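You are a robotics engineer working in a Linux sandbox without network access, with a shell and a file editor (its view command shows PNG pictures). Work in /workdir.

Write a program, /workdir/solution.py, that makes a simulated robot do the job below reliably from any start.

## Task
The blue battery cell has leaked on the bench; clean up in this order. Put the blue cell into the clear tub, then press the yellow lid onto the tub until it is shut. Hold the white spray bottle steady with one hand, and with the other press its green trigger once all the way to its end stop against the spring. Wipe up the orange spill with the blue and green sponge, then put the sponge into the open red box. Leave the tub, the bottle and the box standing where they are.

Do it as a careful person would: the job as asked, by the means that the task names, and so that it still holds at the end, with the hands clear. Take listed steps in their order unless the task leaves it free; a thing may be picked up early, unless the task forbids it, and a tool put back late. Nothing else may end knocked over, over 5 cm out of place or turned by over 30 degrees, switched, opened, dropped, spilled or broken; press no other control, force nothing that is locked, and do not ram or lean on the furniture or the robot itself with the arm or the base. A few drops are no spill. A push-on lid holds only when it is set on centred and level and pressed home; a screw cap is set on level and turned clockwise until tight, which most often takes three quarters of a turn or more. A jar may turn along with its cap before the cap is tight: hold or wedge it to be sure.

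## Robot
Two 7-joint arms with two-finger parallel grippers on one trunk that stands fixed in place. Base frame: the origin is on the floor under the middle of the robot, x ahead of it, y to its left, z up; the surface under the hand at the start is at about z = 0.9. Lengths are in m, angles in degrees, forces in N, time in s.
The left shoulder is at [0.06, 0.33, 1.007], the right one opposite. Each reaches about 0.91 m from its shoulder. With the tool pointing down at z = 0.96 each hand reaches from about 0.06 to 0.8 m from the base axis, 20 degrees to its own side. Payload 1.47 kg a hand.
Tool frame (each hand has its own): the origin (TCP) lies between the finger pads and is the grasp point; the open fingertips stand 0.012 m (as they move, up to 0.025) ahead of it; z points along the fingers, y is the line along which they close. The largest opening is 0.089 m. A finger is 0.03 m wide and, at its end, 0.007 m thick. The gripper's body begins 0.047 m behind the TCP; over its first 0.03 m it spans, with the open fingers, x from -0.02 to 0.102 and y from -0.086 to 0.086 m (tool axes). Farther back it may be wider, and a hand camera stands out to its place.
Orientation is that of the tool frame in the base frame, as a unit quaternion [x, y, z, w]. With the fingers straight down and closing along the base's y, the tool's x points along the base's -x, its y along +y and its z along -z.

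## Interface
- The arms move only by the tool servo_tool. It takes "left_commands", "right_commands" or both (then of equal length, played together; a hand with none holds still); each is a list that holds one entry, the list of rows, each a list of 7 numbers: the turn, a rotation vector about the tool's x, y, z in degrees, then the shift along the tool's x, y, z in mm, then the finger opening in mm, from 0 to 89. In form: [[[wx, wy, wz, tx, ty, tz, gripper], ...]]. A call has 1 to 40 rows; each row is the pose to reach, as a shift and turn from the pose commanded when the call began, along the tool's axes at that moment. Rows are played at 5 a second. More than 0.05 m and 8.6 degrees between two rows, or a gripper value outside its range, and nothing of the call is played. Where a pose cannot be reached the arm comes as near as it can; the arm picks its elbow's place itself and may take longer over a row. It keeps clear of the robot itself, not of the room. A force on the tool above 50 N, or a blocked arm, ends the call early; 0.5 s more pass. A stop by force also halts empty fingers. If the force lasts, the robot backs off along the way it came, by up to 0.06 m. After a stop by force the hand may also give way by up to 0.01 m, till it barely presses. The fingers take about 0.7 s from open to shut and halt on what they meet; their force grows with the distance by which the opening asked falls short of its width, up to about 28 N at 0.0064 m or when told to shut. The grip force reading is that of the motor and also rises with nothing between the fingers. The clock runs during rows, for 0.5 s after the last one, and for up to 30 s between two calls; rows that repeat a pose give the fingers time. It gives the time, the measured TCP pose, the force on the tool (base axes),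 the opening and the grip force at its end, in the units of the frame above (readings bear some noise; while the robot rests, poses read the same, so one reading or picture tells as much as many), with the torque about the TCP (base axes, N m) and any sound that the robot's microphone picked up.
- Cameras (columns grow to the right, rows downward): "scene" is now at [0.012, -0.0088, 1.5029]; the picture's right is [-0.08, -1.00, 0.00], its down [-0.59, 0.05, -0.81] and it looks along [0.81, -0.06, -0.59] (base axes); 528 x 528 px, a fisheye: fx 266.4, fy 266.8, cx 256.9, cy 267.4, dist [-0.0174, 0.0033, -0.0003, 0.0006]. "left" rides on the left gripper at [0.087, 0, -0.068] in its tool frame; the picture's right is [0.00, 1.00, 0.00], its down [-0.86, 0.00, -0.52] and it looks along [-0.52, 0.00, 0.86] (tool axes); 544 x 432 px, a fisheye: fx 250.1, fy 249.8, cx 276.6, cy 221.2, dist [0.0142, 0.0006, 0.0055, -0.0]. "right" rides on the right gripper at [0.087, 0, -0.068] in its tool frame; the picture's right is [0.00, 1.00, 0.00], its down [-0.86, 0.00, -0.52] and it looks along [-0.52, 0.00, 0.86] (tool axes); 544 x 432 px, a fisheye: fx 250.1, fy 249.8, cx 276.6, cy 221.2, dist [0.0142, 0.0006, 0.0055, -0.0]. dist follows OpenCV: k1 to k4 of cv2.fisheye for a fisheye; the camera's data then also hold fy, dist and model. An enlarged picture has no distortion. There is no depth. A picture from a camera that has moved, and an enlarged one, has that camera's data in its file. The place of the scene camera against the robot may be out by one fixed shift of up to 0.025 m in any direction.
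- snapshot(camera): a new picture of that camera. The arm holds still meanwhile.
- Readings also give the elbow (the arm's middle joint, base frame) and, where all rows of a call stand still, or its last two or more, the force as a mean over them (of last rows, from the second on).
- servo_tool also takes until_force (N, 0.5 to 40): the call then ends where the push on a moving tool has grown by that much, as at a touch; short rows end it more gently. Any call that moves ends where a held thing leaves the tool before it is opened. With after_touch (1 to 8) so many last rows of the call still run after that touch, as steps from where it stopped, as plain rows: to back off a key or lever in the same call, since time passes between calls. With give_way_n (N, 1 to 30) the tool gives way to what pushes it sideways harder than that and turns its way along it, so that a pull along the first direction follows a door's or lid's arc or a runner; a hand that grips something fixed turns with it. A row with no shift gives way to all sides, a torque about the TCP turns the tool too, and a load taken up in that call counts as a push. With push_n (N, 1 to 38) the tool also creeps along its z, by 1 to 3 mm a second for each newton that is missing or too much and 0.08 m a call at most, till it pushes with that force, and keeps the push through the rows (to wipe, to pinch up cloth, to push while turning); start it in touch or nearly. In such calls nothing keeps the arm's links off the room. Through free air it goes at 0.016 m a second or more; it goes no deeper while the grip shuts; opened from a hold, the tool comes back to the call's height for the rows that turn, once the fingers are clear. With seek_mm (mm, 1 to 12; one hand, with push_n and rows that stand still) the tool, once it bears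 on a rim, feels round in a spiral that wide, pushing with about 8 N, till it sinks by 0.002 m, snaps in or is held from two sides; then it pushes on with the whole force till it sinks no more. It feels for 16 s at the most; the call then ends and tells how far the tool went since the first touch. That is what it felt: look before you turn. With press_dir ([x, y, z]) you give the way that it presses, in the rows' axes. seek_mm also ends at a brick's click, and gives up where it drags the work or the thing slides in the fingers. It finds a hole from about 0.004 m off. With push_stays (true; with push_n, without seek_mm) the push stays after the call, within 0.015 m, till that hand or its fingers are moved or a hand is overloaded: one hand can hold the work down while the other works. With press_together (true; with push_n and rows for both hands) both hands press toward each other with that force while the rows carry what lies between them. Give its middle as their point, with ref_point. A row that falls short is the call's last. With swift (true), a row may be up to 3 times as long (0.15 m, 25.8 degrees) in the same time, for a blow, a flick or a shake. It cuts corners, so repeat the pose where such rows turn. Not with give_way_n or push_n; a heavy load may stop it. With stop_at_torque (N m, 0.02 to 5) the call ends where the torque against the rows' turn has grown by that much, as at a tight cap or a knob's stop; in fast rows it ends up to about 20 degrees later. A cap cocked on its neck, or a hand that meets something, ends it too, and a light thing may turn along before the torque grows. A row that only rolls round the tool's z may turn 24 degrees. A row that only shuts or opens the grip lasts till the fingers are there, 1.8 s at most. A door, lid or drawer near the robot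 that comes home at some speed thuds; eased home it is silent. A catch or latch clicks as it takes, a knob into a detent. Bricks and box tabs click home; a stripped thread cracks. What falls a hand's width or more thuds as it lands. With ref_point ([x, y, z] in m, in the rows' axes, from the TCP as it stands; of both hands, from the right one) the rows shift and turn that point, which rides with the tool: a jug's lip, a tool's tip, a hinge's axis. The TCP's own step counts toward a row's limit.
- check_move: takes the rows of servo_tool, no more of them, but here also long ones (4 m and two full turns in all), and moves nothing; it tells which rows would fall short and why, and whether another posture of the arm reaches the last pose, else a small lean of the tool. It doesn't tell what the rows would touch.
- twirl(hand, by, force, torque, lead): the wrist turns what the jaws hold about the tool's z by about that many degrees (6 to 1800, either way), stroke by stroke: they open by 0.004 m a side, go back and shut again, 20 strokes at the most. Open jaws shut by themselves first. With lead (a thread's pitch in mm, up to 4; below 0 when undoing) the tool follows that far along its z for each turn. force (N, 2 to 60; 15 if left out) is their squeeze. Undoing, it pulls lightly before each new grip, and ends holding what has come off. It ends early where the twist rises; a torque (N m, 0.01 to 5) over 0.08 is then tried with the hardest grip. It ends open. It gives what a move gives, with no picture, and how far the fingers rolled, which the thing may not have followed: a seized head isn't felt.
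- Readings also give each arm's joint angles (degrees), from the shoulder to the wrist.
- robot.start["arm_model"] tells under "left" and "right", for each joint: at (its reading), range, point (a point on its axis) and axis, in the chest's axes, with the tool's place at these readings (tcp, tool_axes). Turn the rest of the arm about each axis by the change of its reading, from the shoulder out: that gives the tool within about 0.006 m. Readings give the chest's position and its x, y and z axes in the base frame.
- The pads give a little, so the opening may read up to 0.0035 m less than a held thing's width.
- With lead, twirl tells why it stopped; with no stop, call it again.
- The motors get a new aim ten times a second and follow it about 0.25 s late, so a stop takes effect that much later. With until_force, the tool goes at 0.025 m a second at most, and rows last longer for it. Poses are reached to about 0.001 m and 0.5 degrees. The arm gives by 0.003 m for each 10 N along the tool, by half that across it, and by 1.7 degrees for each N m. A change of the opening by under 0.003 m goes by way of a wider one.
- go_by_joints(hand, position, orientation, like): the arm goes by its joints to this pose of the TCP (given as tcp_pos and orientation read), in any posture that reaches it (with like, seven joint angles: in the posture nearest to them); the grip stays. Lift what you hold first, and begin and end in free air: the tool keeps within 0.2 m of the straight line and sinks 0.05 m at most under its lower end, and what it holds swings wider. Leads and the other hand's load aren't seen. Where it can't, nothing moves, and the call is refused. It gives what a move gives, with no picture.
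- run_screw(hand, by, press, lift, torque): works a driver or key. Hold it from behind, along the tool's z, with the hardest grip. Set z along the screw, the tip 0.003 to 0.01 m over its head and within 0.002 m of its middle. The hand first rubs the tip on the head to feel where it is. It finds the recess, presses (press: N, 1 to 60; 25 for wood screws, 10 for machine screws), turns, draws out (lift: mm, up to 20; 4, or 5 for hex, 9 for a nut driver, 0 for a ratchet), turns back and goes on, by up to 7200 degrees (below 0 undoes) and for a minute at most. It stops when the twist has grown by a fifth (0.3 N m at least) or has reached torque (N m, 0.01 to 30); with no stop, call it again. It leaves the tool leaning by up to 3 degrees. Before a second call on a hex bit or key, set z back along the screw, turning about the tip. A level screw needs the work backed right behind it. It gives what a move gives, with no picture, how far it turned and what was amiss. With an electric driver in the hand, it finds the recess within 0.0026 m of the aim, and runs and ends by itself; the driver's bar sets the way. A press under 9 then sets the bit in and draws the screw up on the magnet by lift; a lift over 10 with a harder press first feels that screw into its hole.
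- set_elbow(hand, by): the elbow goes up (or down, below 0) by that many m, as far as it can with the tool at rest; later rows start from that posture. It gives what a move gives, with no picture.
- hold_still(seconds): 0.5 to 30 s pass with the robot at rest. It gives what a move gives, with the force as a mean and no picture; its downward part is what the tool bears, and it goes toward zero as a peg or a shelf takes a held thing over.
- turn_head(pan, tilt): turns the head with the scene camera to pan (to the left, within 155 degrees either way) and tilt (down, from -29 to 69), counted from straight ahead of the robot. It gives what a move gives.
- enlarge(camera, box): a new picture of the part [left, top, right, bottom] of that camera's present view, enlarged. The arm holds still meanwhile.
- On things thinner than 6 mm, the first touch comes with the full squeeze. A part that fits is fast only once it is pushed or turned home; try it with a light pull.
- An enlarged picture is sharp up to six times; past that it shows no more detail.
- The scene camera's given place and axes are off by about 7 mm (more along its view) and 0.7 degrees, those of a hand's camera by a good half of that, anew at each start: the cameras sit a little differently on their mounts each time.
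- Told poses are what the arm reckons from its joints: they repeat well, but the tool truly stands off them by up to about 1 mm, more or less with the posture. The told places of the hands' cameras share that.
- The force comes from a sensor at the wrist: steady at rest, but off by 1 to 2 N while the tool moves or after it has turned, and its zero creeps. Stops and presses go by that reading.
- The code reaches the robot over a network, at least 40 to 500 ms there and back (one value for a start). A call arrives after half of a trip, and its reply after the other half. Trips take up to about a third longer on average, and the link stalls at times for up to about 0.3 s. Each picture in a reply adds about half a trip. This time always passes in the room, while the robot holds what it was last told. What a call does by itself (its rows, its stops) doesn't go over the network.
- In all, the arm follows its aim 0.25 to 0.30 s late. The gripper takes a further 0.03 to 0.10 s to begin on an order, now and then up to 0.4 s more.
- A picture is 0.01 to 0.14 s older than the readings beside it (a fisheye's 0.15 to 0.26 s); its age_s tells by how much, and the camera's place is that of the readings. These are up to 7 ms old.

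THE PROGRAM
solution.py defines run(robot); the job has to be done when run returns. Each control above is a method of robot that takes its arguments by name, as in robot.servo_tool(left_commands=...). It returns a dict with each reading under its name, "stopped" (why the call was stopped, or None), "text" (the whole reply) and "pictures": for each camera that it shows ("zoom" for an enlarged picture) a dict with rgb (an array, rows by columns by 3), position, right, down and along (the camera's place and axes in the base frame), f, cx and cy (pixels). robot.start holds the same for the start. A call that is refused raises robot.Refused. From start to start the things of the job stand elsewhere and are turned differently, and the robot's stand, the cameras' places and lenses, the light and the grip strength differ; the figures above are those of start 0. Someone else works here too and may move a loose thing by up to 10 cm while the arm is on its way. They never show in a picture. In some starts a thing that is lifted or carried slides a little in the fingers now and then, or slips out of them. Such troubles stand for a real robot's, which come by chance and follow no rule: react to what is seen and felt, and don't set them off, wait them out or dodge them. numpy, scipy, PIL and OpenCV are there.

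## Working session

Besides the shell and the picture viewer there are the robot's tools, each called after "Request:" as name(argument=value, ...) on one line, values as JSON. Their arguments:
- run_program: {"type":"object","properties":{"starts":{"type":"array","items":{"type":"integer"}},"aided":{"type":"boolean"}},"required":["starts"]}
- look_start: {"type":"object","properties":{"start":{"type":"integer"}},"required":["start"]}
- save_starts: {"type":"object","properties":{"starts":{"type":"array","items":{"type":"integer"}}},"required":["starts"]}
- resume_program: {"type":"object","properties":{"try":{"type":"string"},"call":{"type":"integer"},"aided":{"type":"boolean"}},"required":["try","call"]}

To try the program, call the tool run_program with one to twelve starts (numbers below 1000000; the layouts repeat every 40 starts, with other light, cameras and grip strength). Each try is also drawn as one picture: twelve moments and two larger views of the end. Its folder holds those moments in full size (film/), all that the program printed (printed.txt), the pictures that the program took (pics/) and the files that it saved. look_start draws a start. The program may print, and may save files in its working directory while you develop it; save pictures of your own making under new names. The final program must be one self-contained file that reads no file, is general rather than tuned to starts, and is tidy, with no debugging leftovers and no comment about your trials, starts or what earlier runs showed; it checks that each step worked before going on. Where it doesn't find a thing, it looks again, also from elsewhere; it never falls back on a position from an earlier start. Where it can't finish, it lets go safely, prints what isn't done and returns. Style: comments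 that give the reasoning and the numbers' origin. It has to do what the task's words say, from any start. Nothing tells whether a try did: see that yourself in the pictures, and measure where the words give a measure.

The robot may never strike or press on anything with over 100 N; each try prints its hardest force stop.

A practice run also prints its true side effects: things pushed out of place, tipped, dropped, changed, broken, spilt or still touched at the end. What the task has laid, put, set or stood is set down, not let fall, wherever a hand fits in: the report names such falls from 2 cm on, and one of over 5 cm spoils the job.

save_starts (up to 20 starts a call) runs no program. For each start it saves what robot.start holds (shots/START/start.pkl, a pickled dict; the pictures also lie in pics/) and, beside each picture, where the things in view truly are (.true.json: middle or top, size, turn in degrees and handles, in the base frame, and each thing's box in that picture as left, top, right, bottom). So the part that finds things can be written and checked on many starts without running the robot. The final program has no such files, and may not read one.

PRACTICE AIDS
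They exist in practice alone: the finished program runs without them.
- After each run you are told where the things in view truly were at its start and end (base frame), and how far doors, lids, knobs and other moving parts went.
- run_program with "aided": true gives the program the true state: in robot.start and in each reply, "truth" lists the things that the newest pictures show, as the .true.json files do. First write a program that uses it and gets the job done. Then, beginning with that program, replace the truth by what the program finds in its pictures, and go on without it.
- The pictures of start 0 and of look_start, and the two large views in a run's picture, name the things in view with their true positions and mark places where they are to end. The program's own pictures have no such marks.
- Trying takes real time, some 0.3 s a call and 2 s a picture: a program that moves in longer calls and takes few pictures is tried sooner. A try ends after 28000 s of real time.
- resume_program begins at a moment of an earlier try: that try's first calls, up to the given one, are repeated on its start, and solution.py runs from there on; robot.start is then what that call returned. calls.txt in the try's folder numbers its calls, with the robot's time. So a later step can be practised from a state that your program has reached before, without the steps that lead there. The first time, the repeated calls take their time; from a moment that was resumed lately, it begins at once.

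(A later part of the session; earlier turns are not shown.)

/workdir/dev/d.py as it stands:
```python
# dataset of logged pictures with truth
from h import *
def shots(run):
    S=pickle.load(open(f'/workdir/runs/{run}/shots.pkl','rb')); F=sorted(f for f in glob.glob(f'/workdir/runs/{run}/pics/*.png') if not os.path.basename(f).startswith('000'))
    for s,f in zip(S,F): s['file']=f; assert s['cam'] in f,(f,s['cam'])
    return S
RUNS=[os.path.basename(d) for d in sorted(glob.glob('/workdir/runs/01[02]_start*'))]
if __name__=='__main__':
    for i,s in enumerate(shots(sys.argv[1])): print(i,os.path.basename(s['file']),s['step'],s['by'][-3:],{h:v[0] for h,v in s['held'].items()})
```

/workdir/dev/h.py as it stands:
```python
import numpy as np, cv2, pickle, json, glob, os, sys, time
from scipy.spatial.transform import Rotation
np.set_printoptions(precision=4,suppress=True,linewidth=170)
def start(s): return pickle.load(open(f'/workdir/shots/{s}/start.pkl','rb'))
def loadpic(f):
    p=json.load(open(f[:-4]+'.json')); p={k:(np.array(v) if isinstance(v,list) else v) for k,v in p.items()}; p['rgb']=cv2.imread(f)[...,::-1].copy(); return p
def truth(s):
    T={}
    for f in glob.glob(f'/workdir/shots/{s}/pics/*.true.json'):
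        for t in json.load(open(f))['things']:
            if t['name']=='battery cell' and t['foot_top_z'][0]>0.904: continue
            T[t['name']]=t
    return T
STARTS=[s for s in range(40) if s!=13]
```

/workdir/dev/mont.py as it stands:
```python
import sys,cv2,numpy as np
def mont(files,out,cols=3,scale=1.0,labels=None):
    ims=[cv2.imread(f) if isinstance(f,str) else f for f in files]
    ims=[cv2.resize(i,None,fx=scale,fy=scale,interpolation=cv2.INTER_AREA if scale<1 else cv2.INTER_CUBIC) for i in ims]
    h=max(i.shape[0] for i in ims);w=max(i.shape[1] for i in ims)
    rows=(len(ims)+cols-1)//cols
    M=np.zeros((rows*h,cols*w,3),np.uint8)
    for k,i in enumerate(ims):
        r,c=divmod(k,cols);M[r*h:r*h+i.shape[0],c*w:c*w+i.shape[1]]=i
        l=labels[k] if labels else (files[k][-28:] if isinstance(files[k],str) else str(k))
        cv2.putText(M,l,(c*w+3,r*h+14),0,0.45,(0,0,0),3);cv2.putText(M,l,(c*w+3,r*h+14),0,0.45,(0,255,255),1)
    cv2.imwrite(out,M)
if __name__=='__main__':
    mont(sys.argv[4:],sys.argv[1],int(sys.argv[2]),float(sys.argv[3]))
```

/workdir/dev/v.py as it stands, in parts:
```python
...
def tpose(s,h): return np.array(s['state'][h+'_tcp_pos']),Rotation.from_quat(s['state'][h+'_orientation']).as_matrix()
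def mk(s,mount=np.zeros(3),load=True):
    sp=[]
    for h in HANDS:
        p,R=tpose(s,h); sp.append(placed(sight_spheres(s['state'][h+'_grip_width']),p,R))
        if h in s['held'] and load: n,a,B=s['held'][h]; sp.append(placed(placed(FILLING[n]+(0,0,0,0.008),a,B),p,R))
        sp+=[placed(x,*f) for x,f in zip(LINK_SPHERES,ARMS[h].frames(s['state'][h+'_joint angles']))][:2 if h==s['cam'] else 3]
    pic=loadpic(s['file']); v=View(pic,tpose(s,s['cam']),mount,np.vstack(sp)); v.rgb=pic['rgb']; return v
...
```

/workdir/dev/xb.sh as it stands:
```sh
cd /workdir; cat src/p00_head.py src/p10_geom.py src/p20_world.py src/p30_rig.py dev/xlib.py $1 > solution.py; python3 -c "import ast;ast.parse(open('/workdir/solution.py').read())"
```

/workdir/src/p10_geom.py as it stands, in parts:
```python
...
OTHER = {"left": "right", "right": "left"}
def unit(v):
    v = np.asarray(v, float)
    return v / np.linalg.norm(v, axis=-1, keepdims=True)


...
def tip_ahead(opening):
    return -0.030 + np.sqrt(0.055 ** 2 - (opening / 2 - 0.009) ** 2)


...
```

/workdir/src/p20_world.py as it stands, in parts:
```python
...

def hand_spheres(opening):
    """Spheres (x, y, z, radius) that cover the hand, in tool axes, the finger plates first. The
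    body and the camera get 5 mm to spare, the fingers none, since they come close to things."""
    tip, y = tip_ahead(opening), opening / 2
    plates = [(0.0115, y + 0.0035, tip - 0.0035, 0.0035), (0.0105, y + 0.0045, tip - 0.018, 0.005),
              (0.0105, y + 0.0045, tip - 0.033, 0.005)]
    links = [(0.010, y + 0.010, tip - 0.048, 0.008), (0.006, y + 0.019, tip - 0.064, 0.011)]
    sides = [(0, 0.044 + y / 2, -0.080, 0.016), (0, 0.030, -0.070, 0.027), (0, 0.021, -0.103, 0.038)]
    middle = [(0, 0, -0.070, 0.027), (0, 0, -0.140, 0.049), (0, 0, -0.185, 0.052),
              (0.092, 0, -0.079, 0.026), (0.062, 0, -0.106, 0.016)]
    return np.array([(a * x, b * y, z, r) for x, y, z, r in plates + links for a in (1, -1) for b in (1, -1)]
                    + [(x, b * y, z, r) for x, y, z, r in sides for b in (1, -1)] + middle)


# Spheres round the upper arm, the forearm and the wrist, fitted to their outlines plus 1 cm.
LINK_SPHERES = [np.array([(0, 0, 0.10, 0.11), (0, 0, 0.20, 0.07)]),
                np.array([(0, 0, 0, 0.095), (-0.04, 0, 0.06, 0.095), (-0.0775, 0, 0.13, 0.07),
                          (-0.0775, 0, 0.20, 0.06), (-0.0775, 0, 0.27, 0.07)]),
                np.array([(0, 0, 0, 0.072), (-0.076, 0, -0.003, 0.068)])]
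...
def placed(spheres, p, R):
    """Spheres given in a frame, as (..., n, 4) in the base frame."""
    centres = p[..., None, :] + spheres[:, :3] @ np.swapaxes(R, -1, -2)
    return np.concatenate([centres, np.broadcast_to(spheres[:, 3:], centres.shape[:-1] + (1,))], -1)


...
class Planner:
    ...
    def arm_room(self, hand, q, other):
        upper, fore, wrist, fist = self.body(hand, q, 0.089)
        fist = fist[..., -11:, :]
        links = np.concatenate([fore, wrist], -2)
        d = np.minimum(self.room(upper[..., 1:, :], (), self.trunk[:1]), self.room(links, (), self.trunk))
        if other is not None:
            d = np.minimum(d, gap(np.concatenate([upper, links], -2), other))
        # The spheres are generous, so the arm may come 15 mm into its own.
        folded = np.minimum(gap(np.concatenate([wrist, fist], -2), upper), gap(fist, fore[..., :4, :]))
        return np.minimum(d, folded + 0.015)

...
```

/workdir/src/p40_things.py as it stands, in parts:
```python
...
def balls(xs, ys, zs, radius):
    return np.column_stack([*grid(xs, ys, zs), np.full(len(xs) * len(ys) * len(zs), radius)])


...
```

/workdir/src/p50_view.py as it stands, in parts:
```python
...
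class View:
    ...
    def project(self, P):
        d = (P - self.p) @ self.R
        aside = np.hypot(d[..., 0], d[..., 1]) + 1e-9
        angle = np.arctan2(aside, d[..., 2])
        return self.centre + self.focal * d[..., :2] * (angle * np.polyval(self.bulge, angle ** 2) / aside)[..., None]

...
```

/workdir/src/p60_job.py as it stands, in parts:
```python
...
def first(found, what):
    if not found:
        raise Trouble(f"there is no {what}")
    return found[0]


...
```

```bash
cd /workdir/dev && cat > u3.py <<'E'
from v import *
ims=[];L=[]
for n in (1,2,3,4,5,7,9,10):
  for i,s in enumerate(shots(f'014_start{n}')):
    if s['by'][-1]!='hand_over': continue
    v=mk(s); o=OTHER[s['cam']]; p,R=tpose(s,o); c=p-0.10*R[:,2]
    d=(v.p-c)@R
    if unit(c-v.p)@v.R[:,2]<0.55: continue
    ahead=unit(c-v.p); down=unit(R[:,2]-ahead*(R[:,2]@ahead)); right=np.cross(down,ahead); dist=np.linalg.norm(c-v.p)
    t=np.arange(-200,200)*0.0006; G=c+t[None,:,None]*right+t[:,None,None]*down
    im=cv2.remap(v.rgb[...,::-1].copy(),v.project(G).astype(np.float32),None,cv2.INTER_CUBIC)
    for x in placed(hand_spheres(s['state'][o+'_grip_width']),p,R)[20:]:
        q=x[:3]-v.p; k=dist/(q@ahead); cv2.circle(im,(int(200+q@right*k/0.0006),int(200+q@down*k/0.0006)),int(x[3]*k/0.0006),(0,0,255),1)
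    ims.append(im); L.append(f'{n} {i} {d.round(2)}')
mont(ims[:12],'/tmp/m.png',4,1.0,L)
E
python3 u3.py
```

```text
(no output)
```

View /tmp/m.png

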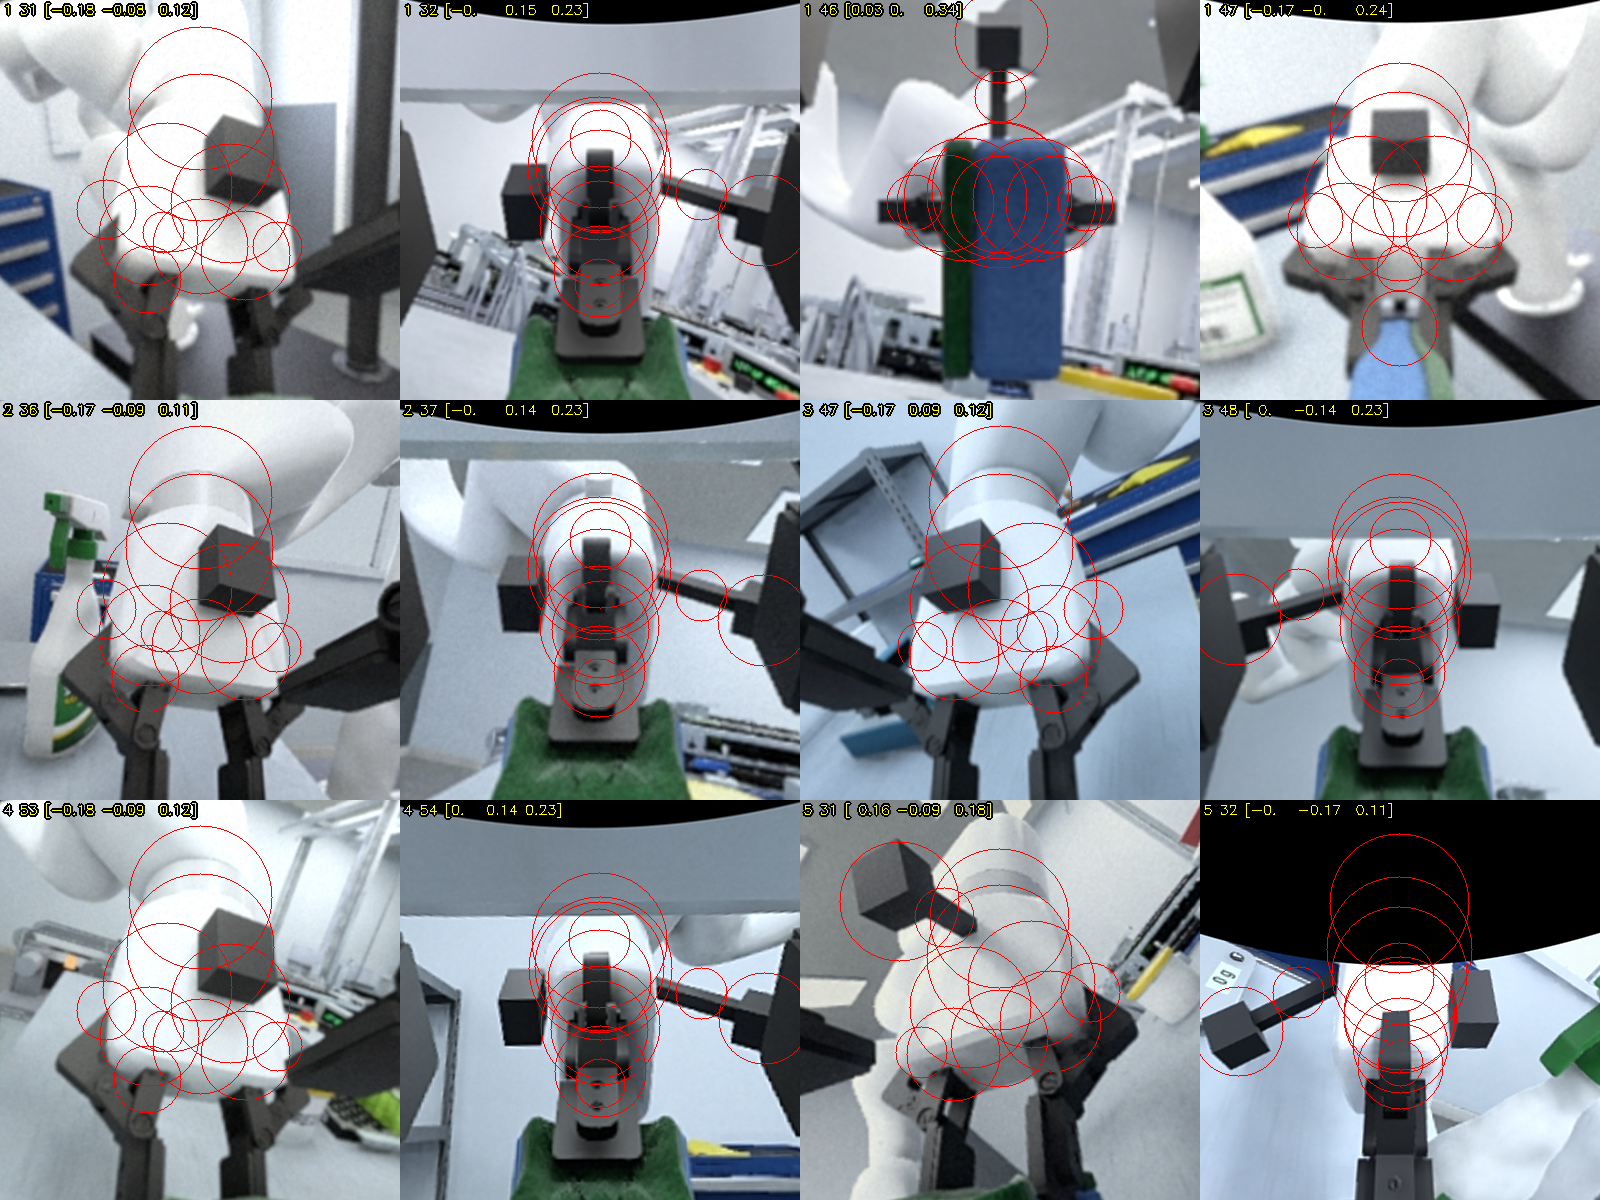

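```bash
cd /workdir/dev && cat > u3.py <<'E'
from v import *
ims=[];L=[]
C=np.array([-0.045,0,-0.098]); H=np.array([0.013,0.015,0.015])
for n,i in ((1,32),(1,47),(2,36),(5,31),(5,32),(4,53)):
    s=shots(f'014_start{n}')[i]
    v=mk(s,s['mount']); o=OTHER[s['cam']]; p,R=tpose(s,o); c=p-0.07*R[:,2]
    d=(v.p-c)@R
    ahead=unit(c-v.p); down=unit(R[:,2]-ahead*(R[:,2]@ahead)); right=np.cross(down,ahead); dist=np.linalg.norm(c-v.p)
    px=0.00035; t=np.arange(-270,270)*px; G=c+t[None,:,None]*right+t[:,None,None]*down
    im=cv2.remap(v.rgb[...,::-1].copy(),v.project(G).astype(np.float32),None,cv2.INTER_CUBIC); im=(255*(im/255)**0.7).astype(np.uint8)
    def pr(x): q=x-v.p; k=dist/(q@ahead); return (int(270+q@right*k/px),int(270+q@down*k/px)),k
    for x in placed(hand_spheres(s['state'][o+'_grip_width']),p,R):
        a,k=pr(x[:3]); cv2.circle(im,a,int(x[3]*k/px),(0,0,255),1)
    K=balls((-1,1),(-1,1),(-1,1),0)[:,:3]
    for a in K:
        for b in K:
            if np.abs(a-b).sum()==2: cv2.line(im,pr(p+R@(C+a*H))[0],pr(p+R@(C+b*H))[0],(0,255,0),1)
    ims.append(im); L.append(f"{n} {i} {d.round(2)} w{s['state'][o+'_grip_width']}")
mont(ims[:12],'/tmp/m.png',3,1.0,L)
E
python3 u3.py
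```

```text
(no output)
```

View /tmp/m.png

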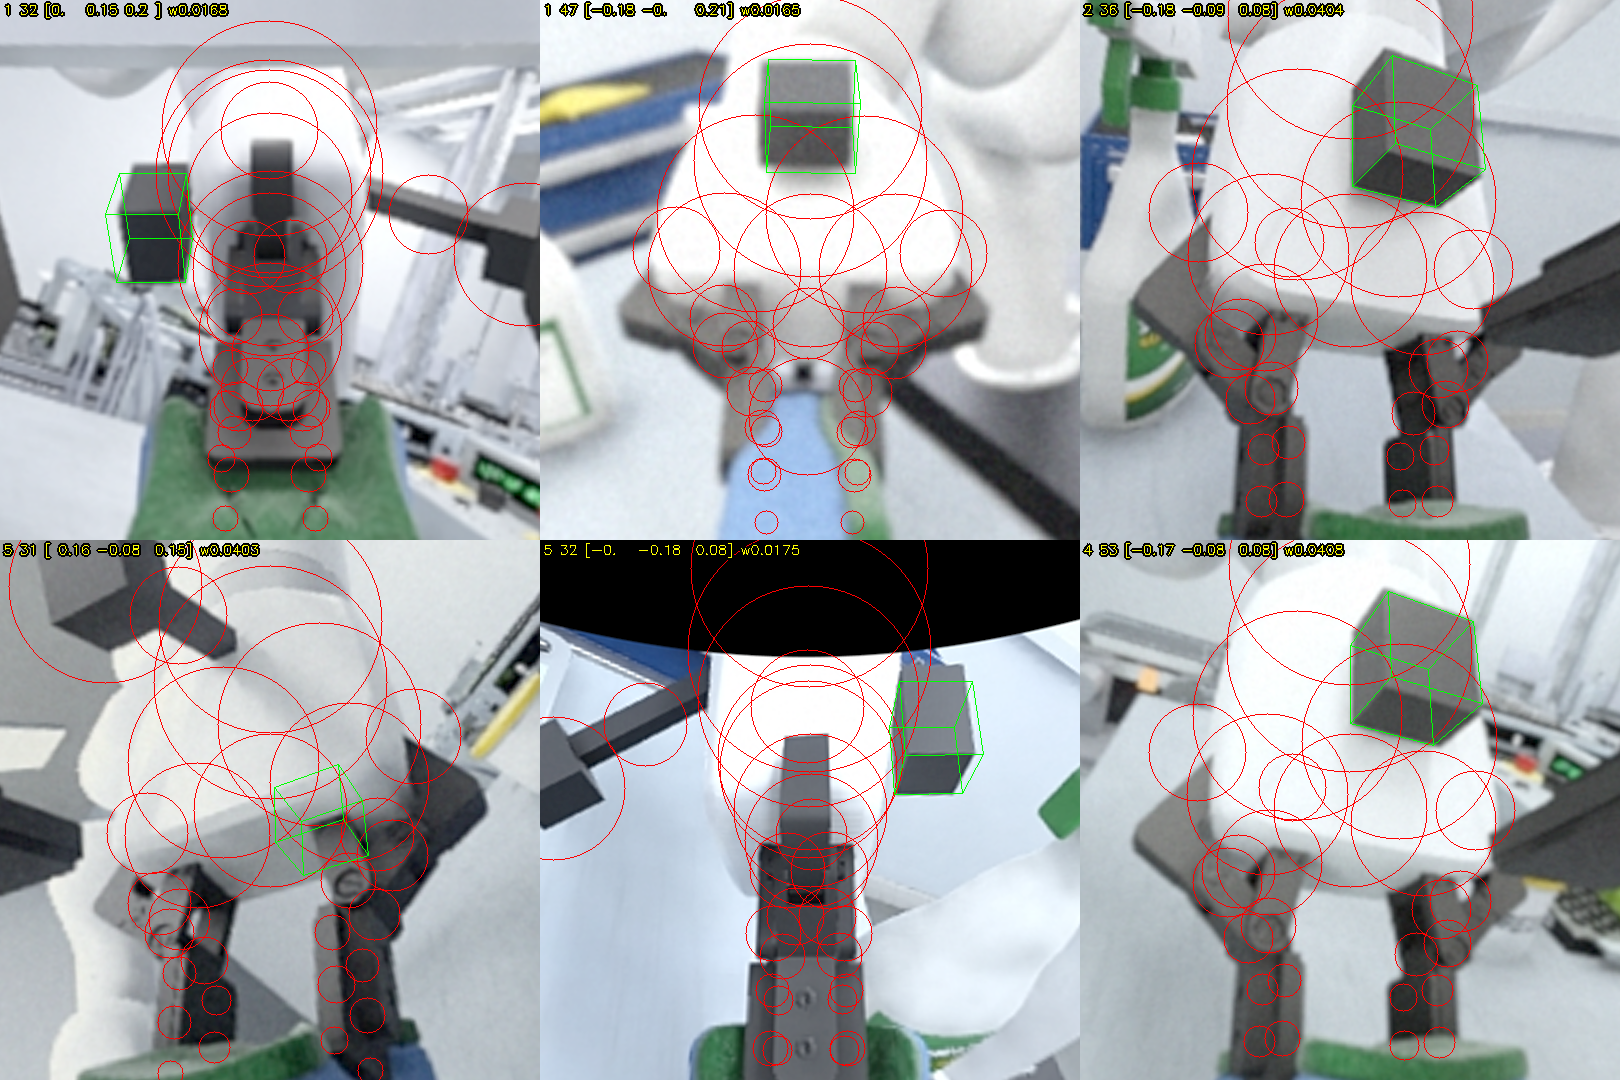

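```bash
cd /workdir && python3 - <<'E'
import re
f='src/p20_world.py'; s=open(f).read()
old=s[s.index('def hand_spheres'):s.index('# Spheres round the upper arm')]
new='''def hand_spheres(opening):
    """Spheres (x, y, z, radius) that cover the hand, in tool axes, the finger plates first. The
    body, the block on its back and the camera get 5 mm to spare, the fingers none, since they
    come close to things."""
    tip, y = tip_ahead(opening), opening / 2
    knuckle = np.arcsin((y - 0.009) / 0.055) + 0.49      # its corner swings 28 degrees outside the link
    plates = [(0.0115, y + 0.0035, tip - 0.0035, 0.0035), (0.0105, y + 0.0045, tip - 0.018, 0.005),
              (0.0105, y + 0.0045, tip - 0.033, 0.005)]
    links = [(0.010, y + 0.010, tip - 0.048, 0.008), (0.006, y + 0.019, tip - 0.064, 0.011)]
    sides = [(0, y + 0.009, tip - 0.036, 0.007), (0, 0.035 + 0.042 * np.sin(knuckle), 0.042 * np.cos(knuckle) - 0.091, 0.014),
             (0, 0.046, -0.074, 0.018), (0, 0.030, -0.070, 0.027), (0, 0.021, -0.103, 0.038)]
    middle = [(0, 0, -0.070, 0.027), (0, 0, -0.140, 0.049), (0, 0, -0.185, 0.052), (-0.042, 0, -0.099, 0.029),
              (0.092, 0, -0.079, 0.026), (0.062, 0, -0.106, 0.016)]
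    return np.array([(a * x, b * y, z, r) for x, y, z, r in plates + links for a in (1, -1) for b in (1, -1)]
                    + [(x, b * y, z, r) for x, y, z, r in sides for b in (1, -1)] + middle)


'''
s=s.replace(old,new).replace('fist[..., -11:, :]','fist[..., -14:, :]')
open(f,'w').write(s)
E
cd dev && python3 u3.py; cat par.sh; (STEPS=wipe,box_the_sponge python3 mock.py 1 5 17 25 36 7 > /tmp/m1.txt 2>&1 &) ; for n in 3 4 10; do echo == $n; sed -n '/== spray/,/== wipe/p' ../runs/014_start$n/log.txt | grep -E "note|find|Trouble:" | head -24; done
```

```text
s=$1; set -- $(cat R.txt); n=$(( $# / 2 )); python3 $s ${@:1:$n} > /tmp/a.txt 2>&1 & python3 $s ${@:$((n+1))} > /tmp/b.txt 2>&1; wait; cat /tmp/a.txt /tmp/b.txt
== 3
   note bottle [ 0.6063 -0.3364  0.9   ] -177 up [0. 0. 1.] err [-1.  5.  0.] 5
   find bottle [23] 0.125 True q 0.66
   note bottle [ 0.6064 -0.3352  0.9   ] -175 up [0. 0. 1.] err [-1.  6.  0.] 7
   note bottle [ 0.6169 -0.2277  0.9   ] 157 up [0. 0. 1.] err [  9. 113.  -0.] -21
   find bottle [24] 0.125 True q 0.76
   note bottle [ 0.6179 -0.2228  0.9   ] 162 up [0. 0. 1.] err [ 10. 118.  -0.] -16
   note bottle [ 0.6101 -0.3413  0.9   ] -176 up [0. 0. 1.] err [ 3. -0.  0.] 6
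   find bottle [25] 0.125 True q 0.65
   note bottle [ 0.611  -0.3414  0.9   ] -174 up [0. 0. 1.] err [ 4. -0.  0.] 8
   note bottle [ 0.6195 -0.2333  0.9   ] 155 up [0. 0. 1.] err [ 12. 108.  -0.] -23
   find bottle [26] 0.125 True q 0.78
   note bottle [ 0.6204 -0.2315  0.9   ] 157 up [0. 0. 1.] err [ 13. 110.  -0.] -21
<run_path>.Trouble: the bottle is not where it was
   note bottle [ 0.6058 -0.3382  0.9   ] -177 up [0. 0. 1.] err [-2.  3.  0.] 5
   find bottle [27, 33, 30, 36] 1.0 True q 0.61
   note bottle [ 0.6063 -0.3401  0.9   ] 175 up [0. 0. 1.] err [-1.  1.  0.] -3
   find bottle [39] 0.125 True q 0.70
   note bottle [ 0.6065 -0.3406  0.9   ] 176 up [0. 0. 1.] err [-1.  1.  0.] -2
   note bottle [ 0.6068 -0.3398  0.9   ] -177 up [0. 0. 1.] err [-1.  1.  0.] 5
   find bottle [40] 0.125 True q 0.71
   note bottle [ 0.6068 -0.3396  0.9   ] -179 up [0. 0. 1.] err [-1.  2.  0.] 3
   note bottle [ 0.6098 -0.3401  0.9   ] 179 up [0. 0. 1.] err [2. 1. 0.] 1
   find bottle [41] 0.02 True q 0.79
   note bottle [ 0.6073 -0.3395  0.9   ] -180 up [0. 0. 1.] err [-0.  2.  0.] 2
== 4
   note bottle [ 0.5704 -0.1244  0.9   ] 96 up [0. 0. 1.] err [ 26. 296.   0.] -157
   find bottle [23] 0.125 True q 0.42
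   note bottle [ 0.5705 -0.1233  0.9   ] 98 up [0. 0. 1.] err [ 26. 297.   0.] -155
   note bottle [ 0.622  -0.1392  0.9   ] 114 up [0. 0. 1.] err [ 78. 281.   0.] -139
   find bottle [24] 0.125 True q 0.47
   note bottle [ 0.6223 -0.1393  0.9   ] 112 up [0. 0. 1.] err [ 78. 281.   0.] -141
   note bottle [ 0.6039 -0.1334  0.9   ] 113 up [0. 0. 1.] err [ 60. 287.   0.] -140
   find bottle [25] 0.125 True q 0.45
   note bottle [ 0.6123 -0.1325  0.9   ] 115 up [0. 0. 1.] err [ 68. 288.   0.] -138
   find bottle [26] 0.125 False q 0.00
   find bottle [27] 0.125 False q 0.00
   note bottle [ 0.6861 -0.1252  0.9   ] 143 up [0. 0. 1.] err [142. 295.   0.] -110
   find bottle [28] 0.125 True q 0.45
   note bottle [ 0.6879 -0.1263  0.9   ] 139 up [0. 0. 1.] err [144. 294.   0.] -114
<run_path>.Trouble: the bottle is not where it was
   note bottle [ 0.5426 -0.4268  0.9   ] -88 up [0. 0. 1.] err [-2. -6.  0.] 19
   find bottle [29, 38, 32, 35] 1.0 True q 0.73
   note bottle [ 0.5284 -0.4203  0.9   ] -84 up [0. 0. 1.] err [-16.   0.   0.] 23
   find bottle [41] 0.125 True q 0.57
   note bottle [ 0.5285 -0.4201  0.9   ] -84 up [0. 0. 1.] err [-16.   1.   0.] 23
   note bottle [ 0.57   -0.4296  0.9   ] -110 up [0. 0. 1.] err [26. -9.  0.] -3
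   find bottle [42] 0.125 True q 0.49
   note bottle [ 0.5704 -0.4297  0.9   ] -108 up [0. 0. 1.] err [26. -9.  0.] -1
   find bottle [43] 0.125 False q 0.00
== 10
   note bottle [ 0.2621 -0.0043  0.9   ] 31 up [0. 0. 1.] err [ 3. -1.  0.] 5
   find bottle [47] 0.125 True q 0.69
   note bottle [ 0.2622 -0.0042  0.9   ] 32 up [0. 0. 1.] err [ 3. -1.  0.] 6
   note bottle [ 0.2806 -0.134   0.9   ] -167 up [0. 0. 1.] err [  22. -131.    0.] 167
   find bottle [48] 0.125 True q 0.50
   note bottle [ 0.2812 -0.133   0.9   ] -165 up [0. 0. 1.] err [  22. -130.    0.] 169
   note bottle [ 0.2527 -0.1508  0.9   ] -175 up [0. 0. 1.] err [  -6. -148.   -0.] 159
   find bottle [49] 0.125 True q 0.47
   note bottle [ 0.2535 -0.146   0.9   ] -168 up [0. 0. 1.] err [  -5. -143.   -0.] 166
   find bottle [50] 0.02 False q 0.00
   note bottle [ 0.3848 -0.1623  0.9   ] 86 up [0. 0. 1.] err [ 126. -159.    0.] 60
   find bottle [51] 0.125 True q 0.67
   note bottle [ 0.3941 -0.1623  0.9   ] 95 up [0. 0. 1.] err [ 135. -159.    0.] 69
   note bottle [ 0.4477 -0.1338  0.9   ] 90 up [0. 0. 1.] err [ 189. -131.   -0.] 64
   find bottle [52] 0.125 True q 0.53
   note bottle [ 0.4552 -0.1325  0.9   ] 97 up [0. 0. 1.] err [ 196. -129.   -0.] 71
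   note bottle [ 0.4752 -0.0914  0.9   ] 178 up [0. 0. 1.] err [216. -88.   0.] 152
   find bottle [53] 0.125 True q 0.42
   note bottle [ 0.4779 -0.0915  0.9   ] -173 up [0. 0. 1.] err [219. -88.   0.] 161
<run_path>.Trouble: the bottle is not where it was
   note bottle [ 0.2595 -0.0013  0.9   ] 29 up [0. 0. 1.] err [1. 2. 0.] 3
   find bottle [54, 60, 57, 63] 1.0 True q 0.52
   note bottle [0.2601 0.0003 0.9   ] 24 up [0. 0. 1.] err [1. 3. 0.] -2
   find bottle [66] 0.125 True q 0.72
```

View /tmp/m.png

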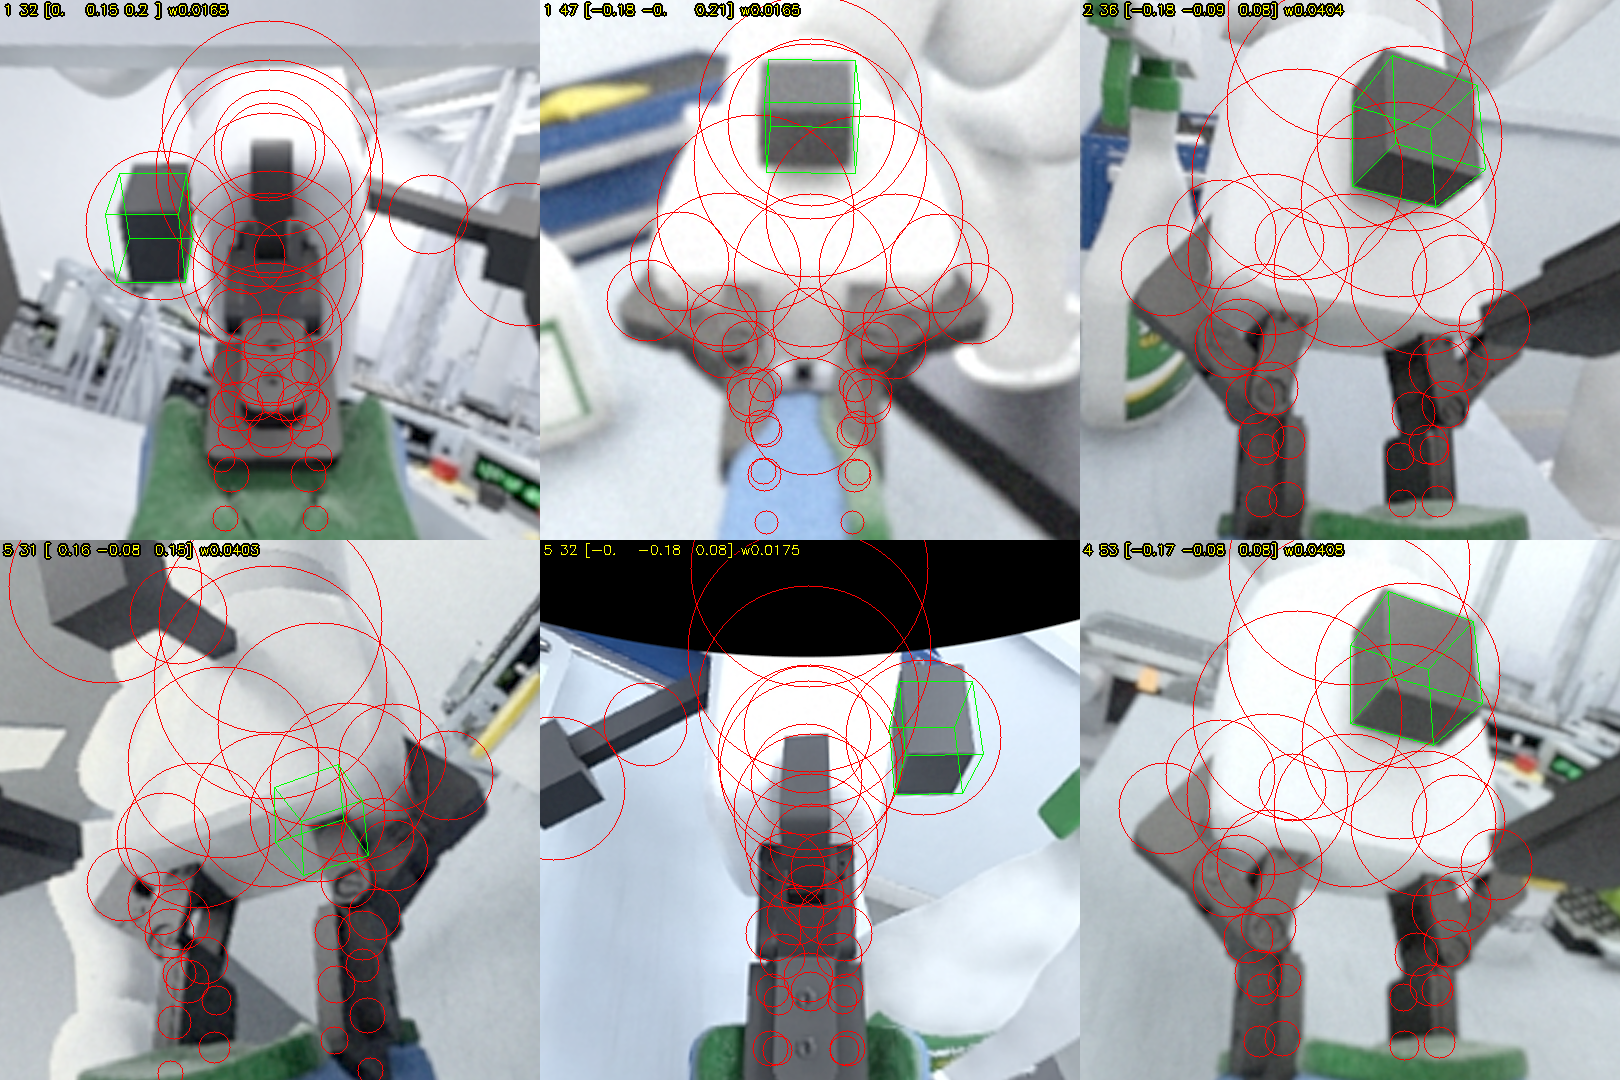

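```bash
cd /workdir && sed -i 's/0.035 + 0.042 \* np.sin(knuckle), 0.042 \* np.cos(knuckle)/0.035 + 0.044 * np.sin(knuckle), 0.044 * np.cos(knuckle)/' src/p20_world.py && cd dev && grep -E "note|find" ../runs/014_start4/log.txt | head -20; sed -n '/== survey/,/== tub/p' ../runs/014_start10/log.txt | grep -E "note|find" | tail -32; cat > u4.py <<'E'
from v import *
ims=[];L=[]
for n,i in ((3,23),(3,24),(4,23),(4,41),(4,42),(4,43),(10,47),(10,48),(10,50),(4,3),(4,9),(10,0)):
    s=shots(f'014_start{n}')[i]; ims.append(s['file']); L.append(f'{n} {i}')
mont(ims,'/tmp/m.png',4,0.8,L)
E
python3 u4.py
```

```text
   note box [ 0.8181 -0.038   0.9   ] 147 up [0. 0. 1.] err [-4. -1. -0.] -1
   find box [0, 3] 1.0 True q 0.75
   note lid [0.4679 0.2498 0.9   ] 0 up [0. 0. 1.] err [-2. -0.  0.] 0
   find lid [0, 3] 1.0 True q 0.91
   note sponge [0.6625 0.0613 0.916 ] 118 up [0. 0. 1.] err [-1. -1.  0.] 2
   find sponge [0, 3] 1.0 True q 0.77
   note box [ 0.8253 -0.0388  0.9   ] 149 up [0. 0. 1.] err [ 3. -2. -0.] 1
   find box [0, 6, 3, 9] 1.0 True q 0.87
   note lid [0.4724 0.25   0.9   ] 0 up [0. 0. 1.] err [ 2. -0.  0.] 0
   find lid [0, 6, 3, 9] 1.0 True q 0.90
   note sponge [0.6654 0.0629 0.916 ] 117 up [0. 0. 1.] err [2. 1. 0.] 1
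   find sponge [0, 6, 3, 9] 1.0 True q 0.82
   note sponge [0.6654 0.0629 0.916 ] 117 up [0. 0. 1.] err [2. 1. 0.] 1
   find sponge [0, 6, 3, 9] 1.0 True q 0.82
   note bottle [ 0.4808 -0.0928  0.9   ] -51 up [0. 0. 1.] err [-63. 328.   0.] 56
   find bottle [0, 6, 3, 9] 1.0 True q 0.52
   note cell [0.5286 0.0818 0.9325] 0 up [0. 0. 1.] err [ 4. -1.  0.] 0
   find cell [0, 6, 3, 9] 1.0 True q 0.72
   note tub [0.7265 0.2236 0.9   ] 0 up [0. 0. 1.] err [ 1. -1.  0.] 0
   find tub [0, 6, 3, 9] 1.0 True q 0.39
   note bottle [ 0.2596 -0.0018  0.9   ] 27 up [0. 0. 1.] err [ 1.  1. -0.] 1
   find bottle [0, 6, 3, 9] 1.0 True q 0.61
   find cell [0, 6, 3, 9] 1.0 False q 0.00
   note tub [0.4989 0.123  0.9   ] 0 up [0. 0. 1.] err [ 2. -0.  0.] 0
   find tub [0, 6, 3, 9] 1.0 True q 0.27
   note box [0.7811 0.0954 0.9   ] -98 up [0. 0. 1.] err [ 6.  1. -0.] -0
   find box [12, 18, 15, 21] 1.0 True q 0.91
   note lid [0.3217 0.3018 0.9   ] 0 up [0. 0. 1.] err [2. 2. 0.] 0
   find lid [12, 18, 15, 21] 1.0 True q 0.80
   note sponge [ 0.3931 -0.214   0.916 ] 12 up [0. 0. 1.] err [2. 1. 0.] 0
   find sponge [12, 18, 15, 21] 1.0 True q 0.78
   note sponge [ 0.3931 -0.214   0.916 ] 12 up [0. 0. 1.] err [2. 1. 0.] 0
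   find sponge [12, 18, 15, 21] 1.0 True q 0.78
   note bottle [ 0.2601 -0.0019  0.9   ] 27 up [0. 0. 1.] err [1. 1. 0.] 1
   find bottle [12, 18, 15, 21] 1.0 True q 0.60
   find cell [12, 18, 15, 21] 1.0 False q 0.27
   note tub [0.499  0.1263 0.9   ] 0 up [0. 0. 1.] err [2. 3. 0.] 0
   find tub [12, 18, 15, 21] 1.0 True q 0.32
   note box [0.7792 0.0951 0.9   ] -98 up [0. 0. 1.] err [ 4.  1. -0.] -0
   find box [24, 33, 27, 30] 1.0 True q 0.91
   note lid [0.3215 0.2999 0.9   ] 0 up [0. 0. 1.] err [ 1. -0.  0.] 0
   find lid [24, 33, 27, 30] 1.0 True q 0.89
   note sponge [ 0.394  -0.2138  0.916 ] 13 up [0. 0. 1.] err [3. 1. 0.] 1
   find sponge [24, 33, 27, 30] 1.0 True q 0.73
   note sponge [ 0.394  -0.2138  0.916 ] 13 up [0. 0. 1.] err [3. 1. 0.] 1
   find sponge [24, 33, 27, 30] 1.0 True q 0.73
   note bottle [ 0.2589 -0.0035  0.9   ] 19 up [0. 0. 1.] err [-0. -1.  0.] -7
   find bottle [24, 33, 27, 30] 1.0 True q 0.57
   note cell [0.2859 0.0938 0.9325] 0 up [0. 0. 1.] err [3. 1. 0.] 0
   find cell [24, 33, 27, 30] 1.0 True q 0.41
   note tub [0.4979 0.1233 0.9   ] 0 up [0. 0. 1.] err [1. 0. 0.] 0
   find tub [24, 33, 27, 30] 1.0 True q 0.32
```

View /tmp/m.png

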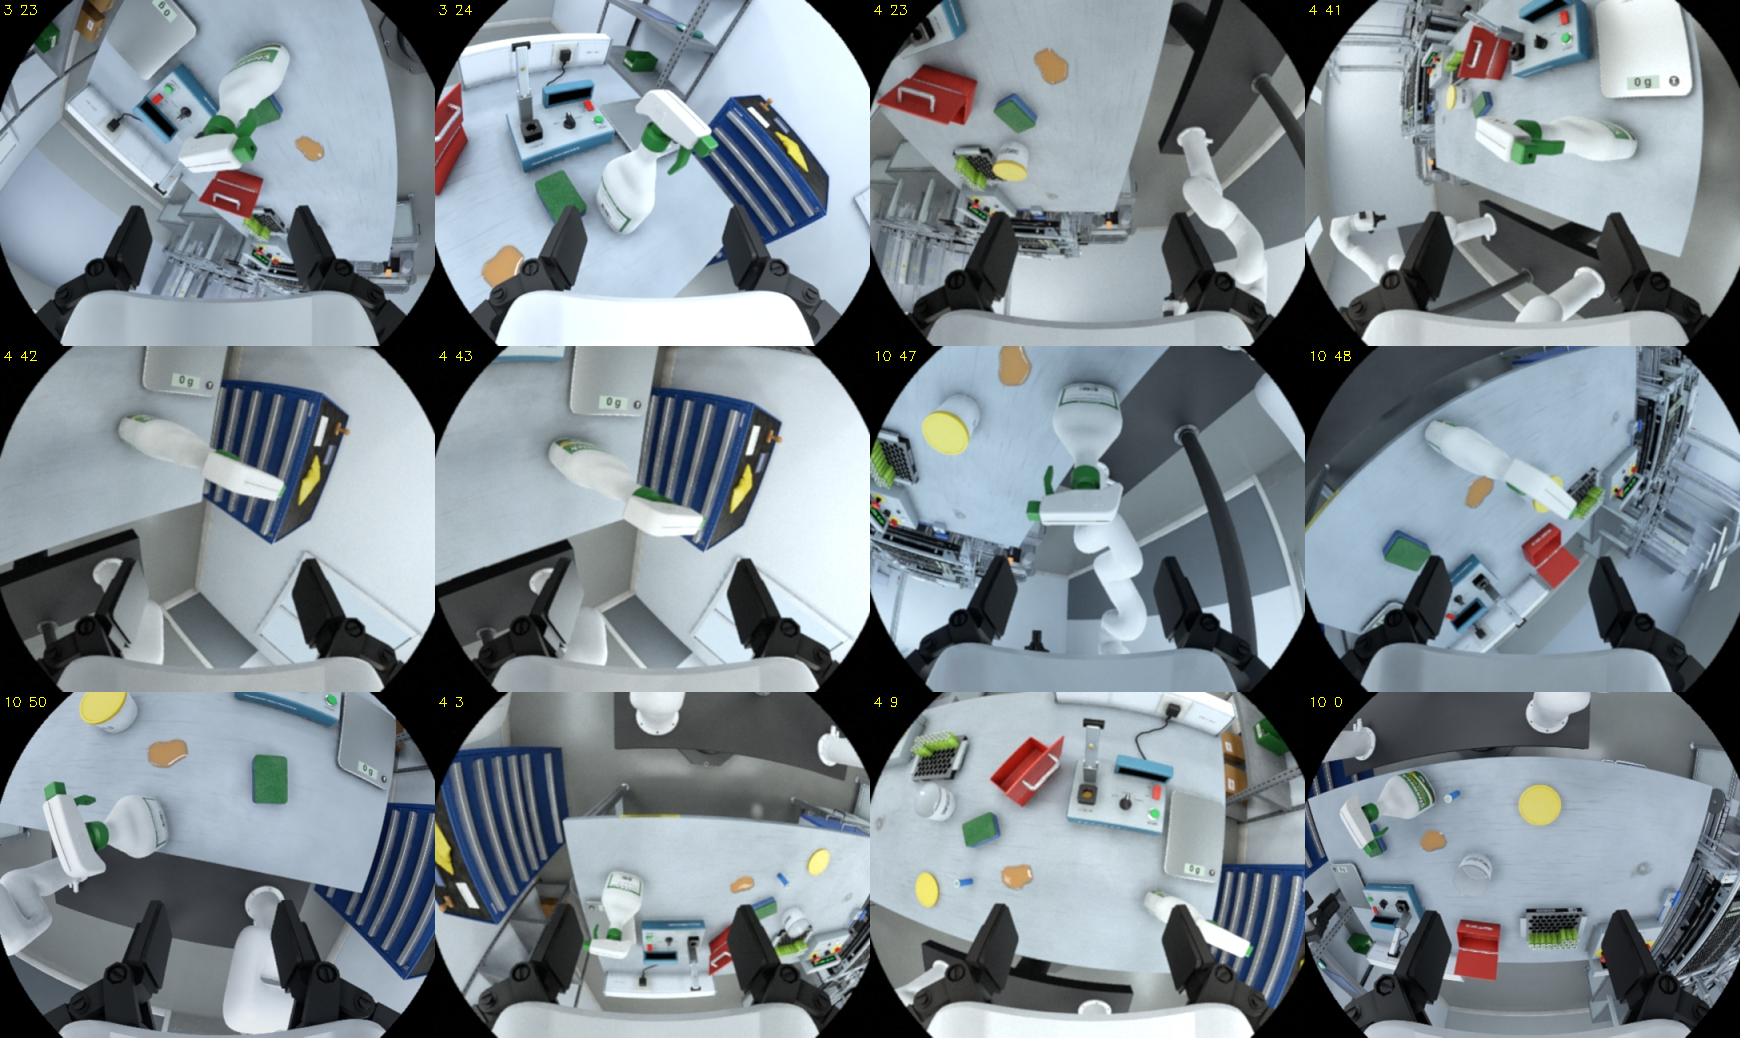

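```bash
cd /workdir && cat /tmp/m1.txt; for n in 1 2 3 4 5 7 9 10; do echo "== $n: $(grep -E '^==' runs/014_start$n/log.txt | tr '\n' ' ')"; grep -E "find .* 0.02 False" runs/014_start$n/log.txt | tr '\n' ';' ; echo; done; sed -n '/== shut/,/== spray/p' runs/014_start2/log.txt | grep -E "note|find|snap$|heard" | cut -c1-170
```

```text
1 15 r>a90 z1.10 21 sink 31 rest 19 beyond 3 deg 1483 rows 72  29s
5 18 r>a90 z1.14 15 sink 31 rest 19 beyond -3 deg 1227 rows 107  28s
17 13 r>a90 z1.14 15 sink 31 rest 19 beyond -0 deg 1036 rows 72  27s
25 12 r>a90 z1.08 l>a55 z1.03 [box_the_sponge: the right hand finds no way to the box] sink 100 rest 36 beyond 406 deg 1009 rows 88  25s
36 10 r>a90 z1.04 l>a55 z1.04 20 sink 4 rest 51 beyond -4 deg 1055 rows 78  30s
== 1: == survey cpu 0 == tub_the_cell cpu 28 == shut_the_tub cpu 31 == spray cpu 34 == wipe cpu 39 == box_the_sponge cpu 59 == stand_clear cpu 113 

== 2: == survey cpu 1 == tub_the_cell cpu 31 == shut_the_tub cpu 33 == spray cpu 58 == wipe cpu 63 == box_the_sponge cpu 81 == stand_clear cpu 93 
   find bottle [27] 0.02 False q 0.13;   find bottle [30] 0.02 False q 0.12;
== 3: == survey cpu 1 == tub_the_cell cpu 30 == shut_the_tub cpu 32 == spray cpu 35 == wipe cpu 45 == box_the_sponge cpu 59 == stand_clear cpu 73 

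== 4: == survey cpu 0 == tub_the_cell cpu 28 == shut_the_tub cpu 30 == spray cpu 33 == wipe cpu 47 == box_the_sponge cpu 64 == stand_clear cpu 76 
   find bottle [45] 0.02 False q 0.33;   find bottle [47] 0.02 False q 0.35;
== 5: == survey cpu 0 == tub_the_cell cpu 32 == shut_the_tub cpu 34 == spray cpu 37 == wipe cpu 40 == box_the_sponge cpu 61 == stand_clear cpu 133 

== 7: == survey cpu 0 == tub_the_cell cpu 27 == shut_the_tub cpu 29 == spray cpu 35 == wipe cpu 38 == box_the_sponge cpu 59 == stand_clear cpu 72 

== 9: == survey cpu 1 == tub_the_cell cpu 27 == shut_the_tub cpu 29 == spray cpu 33 == wipe cpu 35 == box_the_sponge cpu 53 == stand_clear cpu 67 

== 10: == survey cpu 1 == tub_the_cell cpu 72 == shut_the_tub cpu 74 == spray cpu 79 == wipe cpu 93 == box_the_sponge cpu 112 == stand_clear cpu 127 
   find bottle [50] 0.02 False q 0.00;
   note tub [0.5663 0.2972 0.9   ] 0 up [0. 0. 1.] err [0. 2. 0.] 0
   find tub [16] 0.125 True q 0.60
   note lid [0.3698 0.2509 0.9   ] 0 up [0. 0. 1.] err [-0.  1.  0.] 0
   find lid [17] 0.125 True q 0.98
   note lid [0.3694 0.2509 0.9   ] 0 up [0. 0. 1.] err [-1.  1.  0.] 0
   find lid [18] 0.02 True q 0.96
   note lid [0.2654 0.1309 0.9   ] 0 up [0. 0. 1.] err [0. 1. 0.] 0
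   note lid [0.2641 0.1311 0.9   ] 0 up [0. 0. 1.] err [-1.  1.  0.] 0
   find lid [19] 0.125 True q 0.99
   note tub [0.5663 0.2952 0.9   ] 0 up [0. 0. 1.] err [0. 0. 0.] 0
   find tub [20] 0.02 True q 0.40
   note lid [0.5642 0.2892 0.9882] 70 up [-0.2  0.   1. ] err [-2. -3. 14.] 70
   note lid [0.566  0.292  0.9882] 70 up [-0.2  0.   1. ] err [ 1.  2. 10.] 70
   find lid [21] 0.125 True q 0.91
   note lid [0.5655 0.2925 0.9882] 70 up [-0.2  0.   1. ] err [ 1.  2. 10.] 70
   find lid [22] 0.02 True q 0.86
123 servo l 248.1 [0.5664, 0.2929, 1.0096] F [-4.7, 1.3, 19.7] w 0.0 18.2   heard: snap
```

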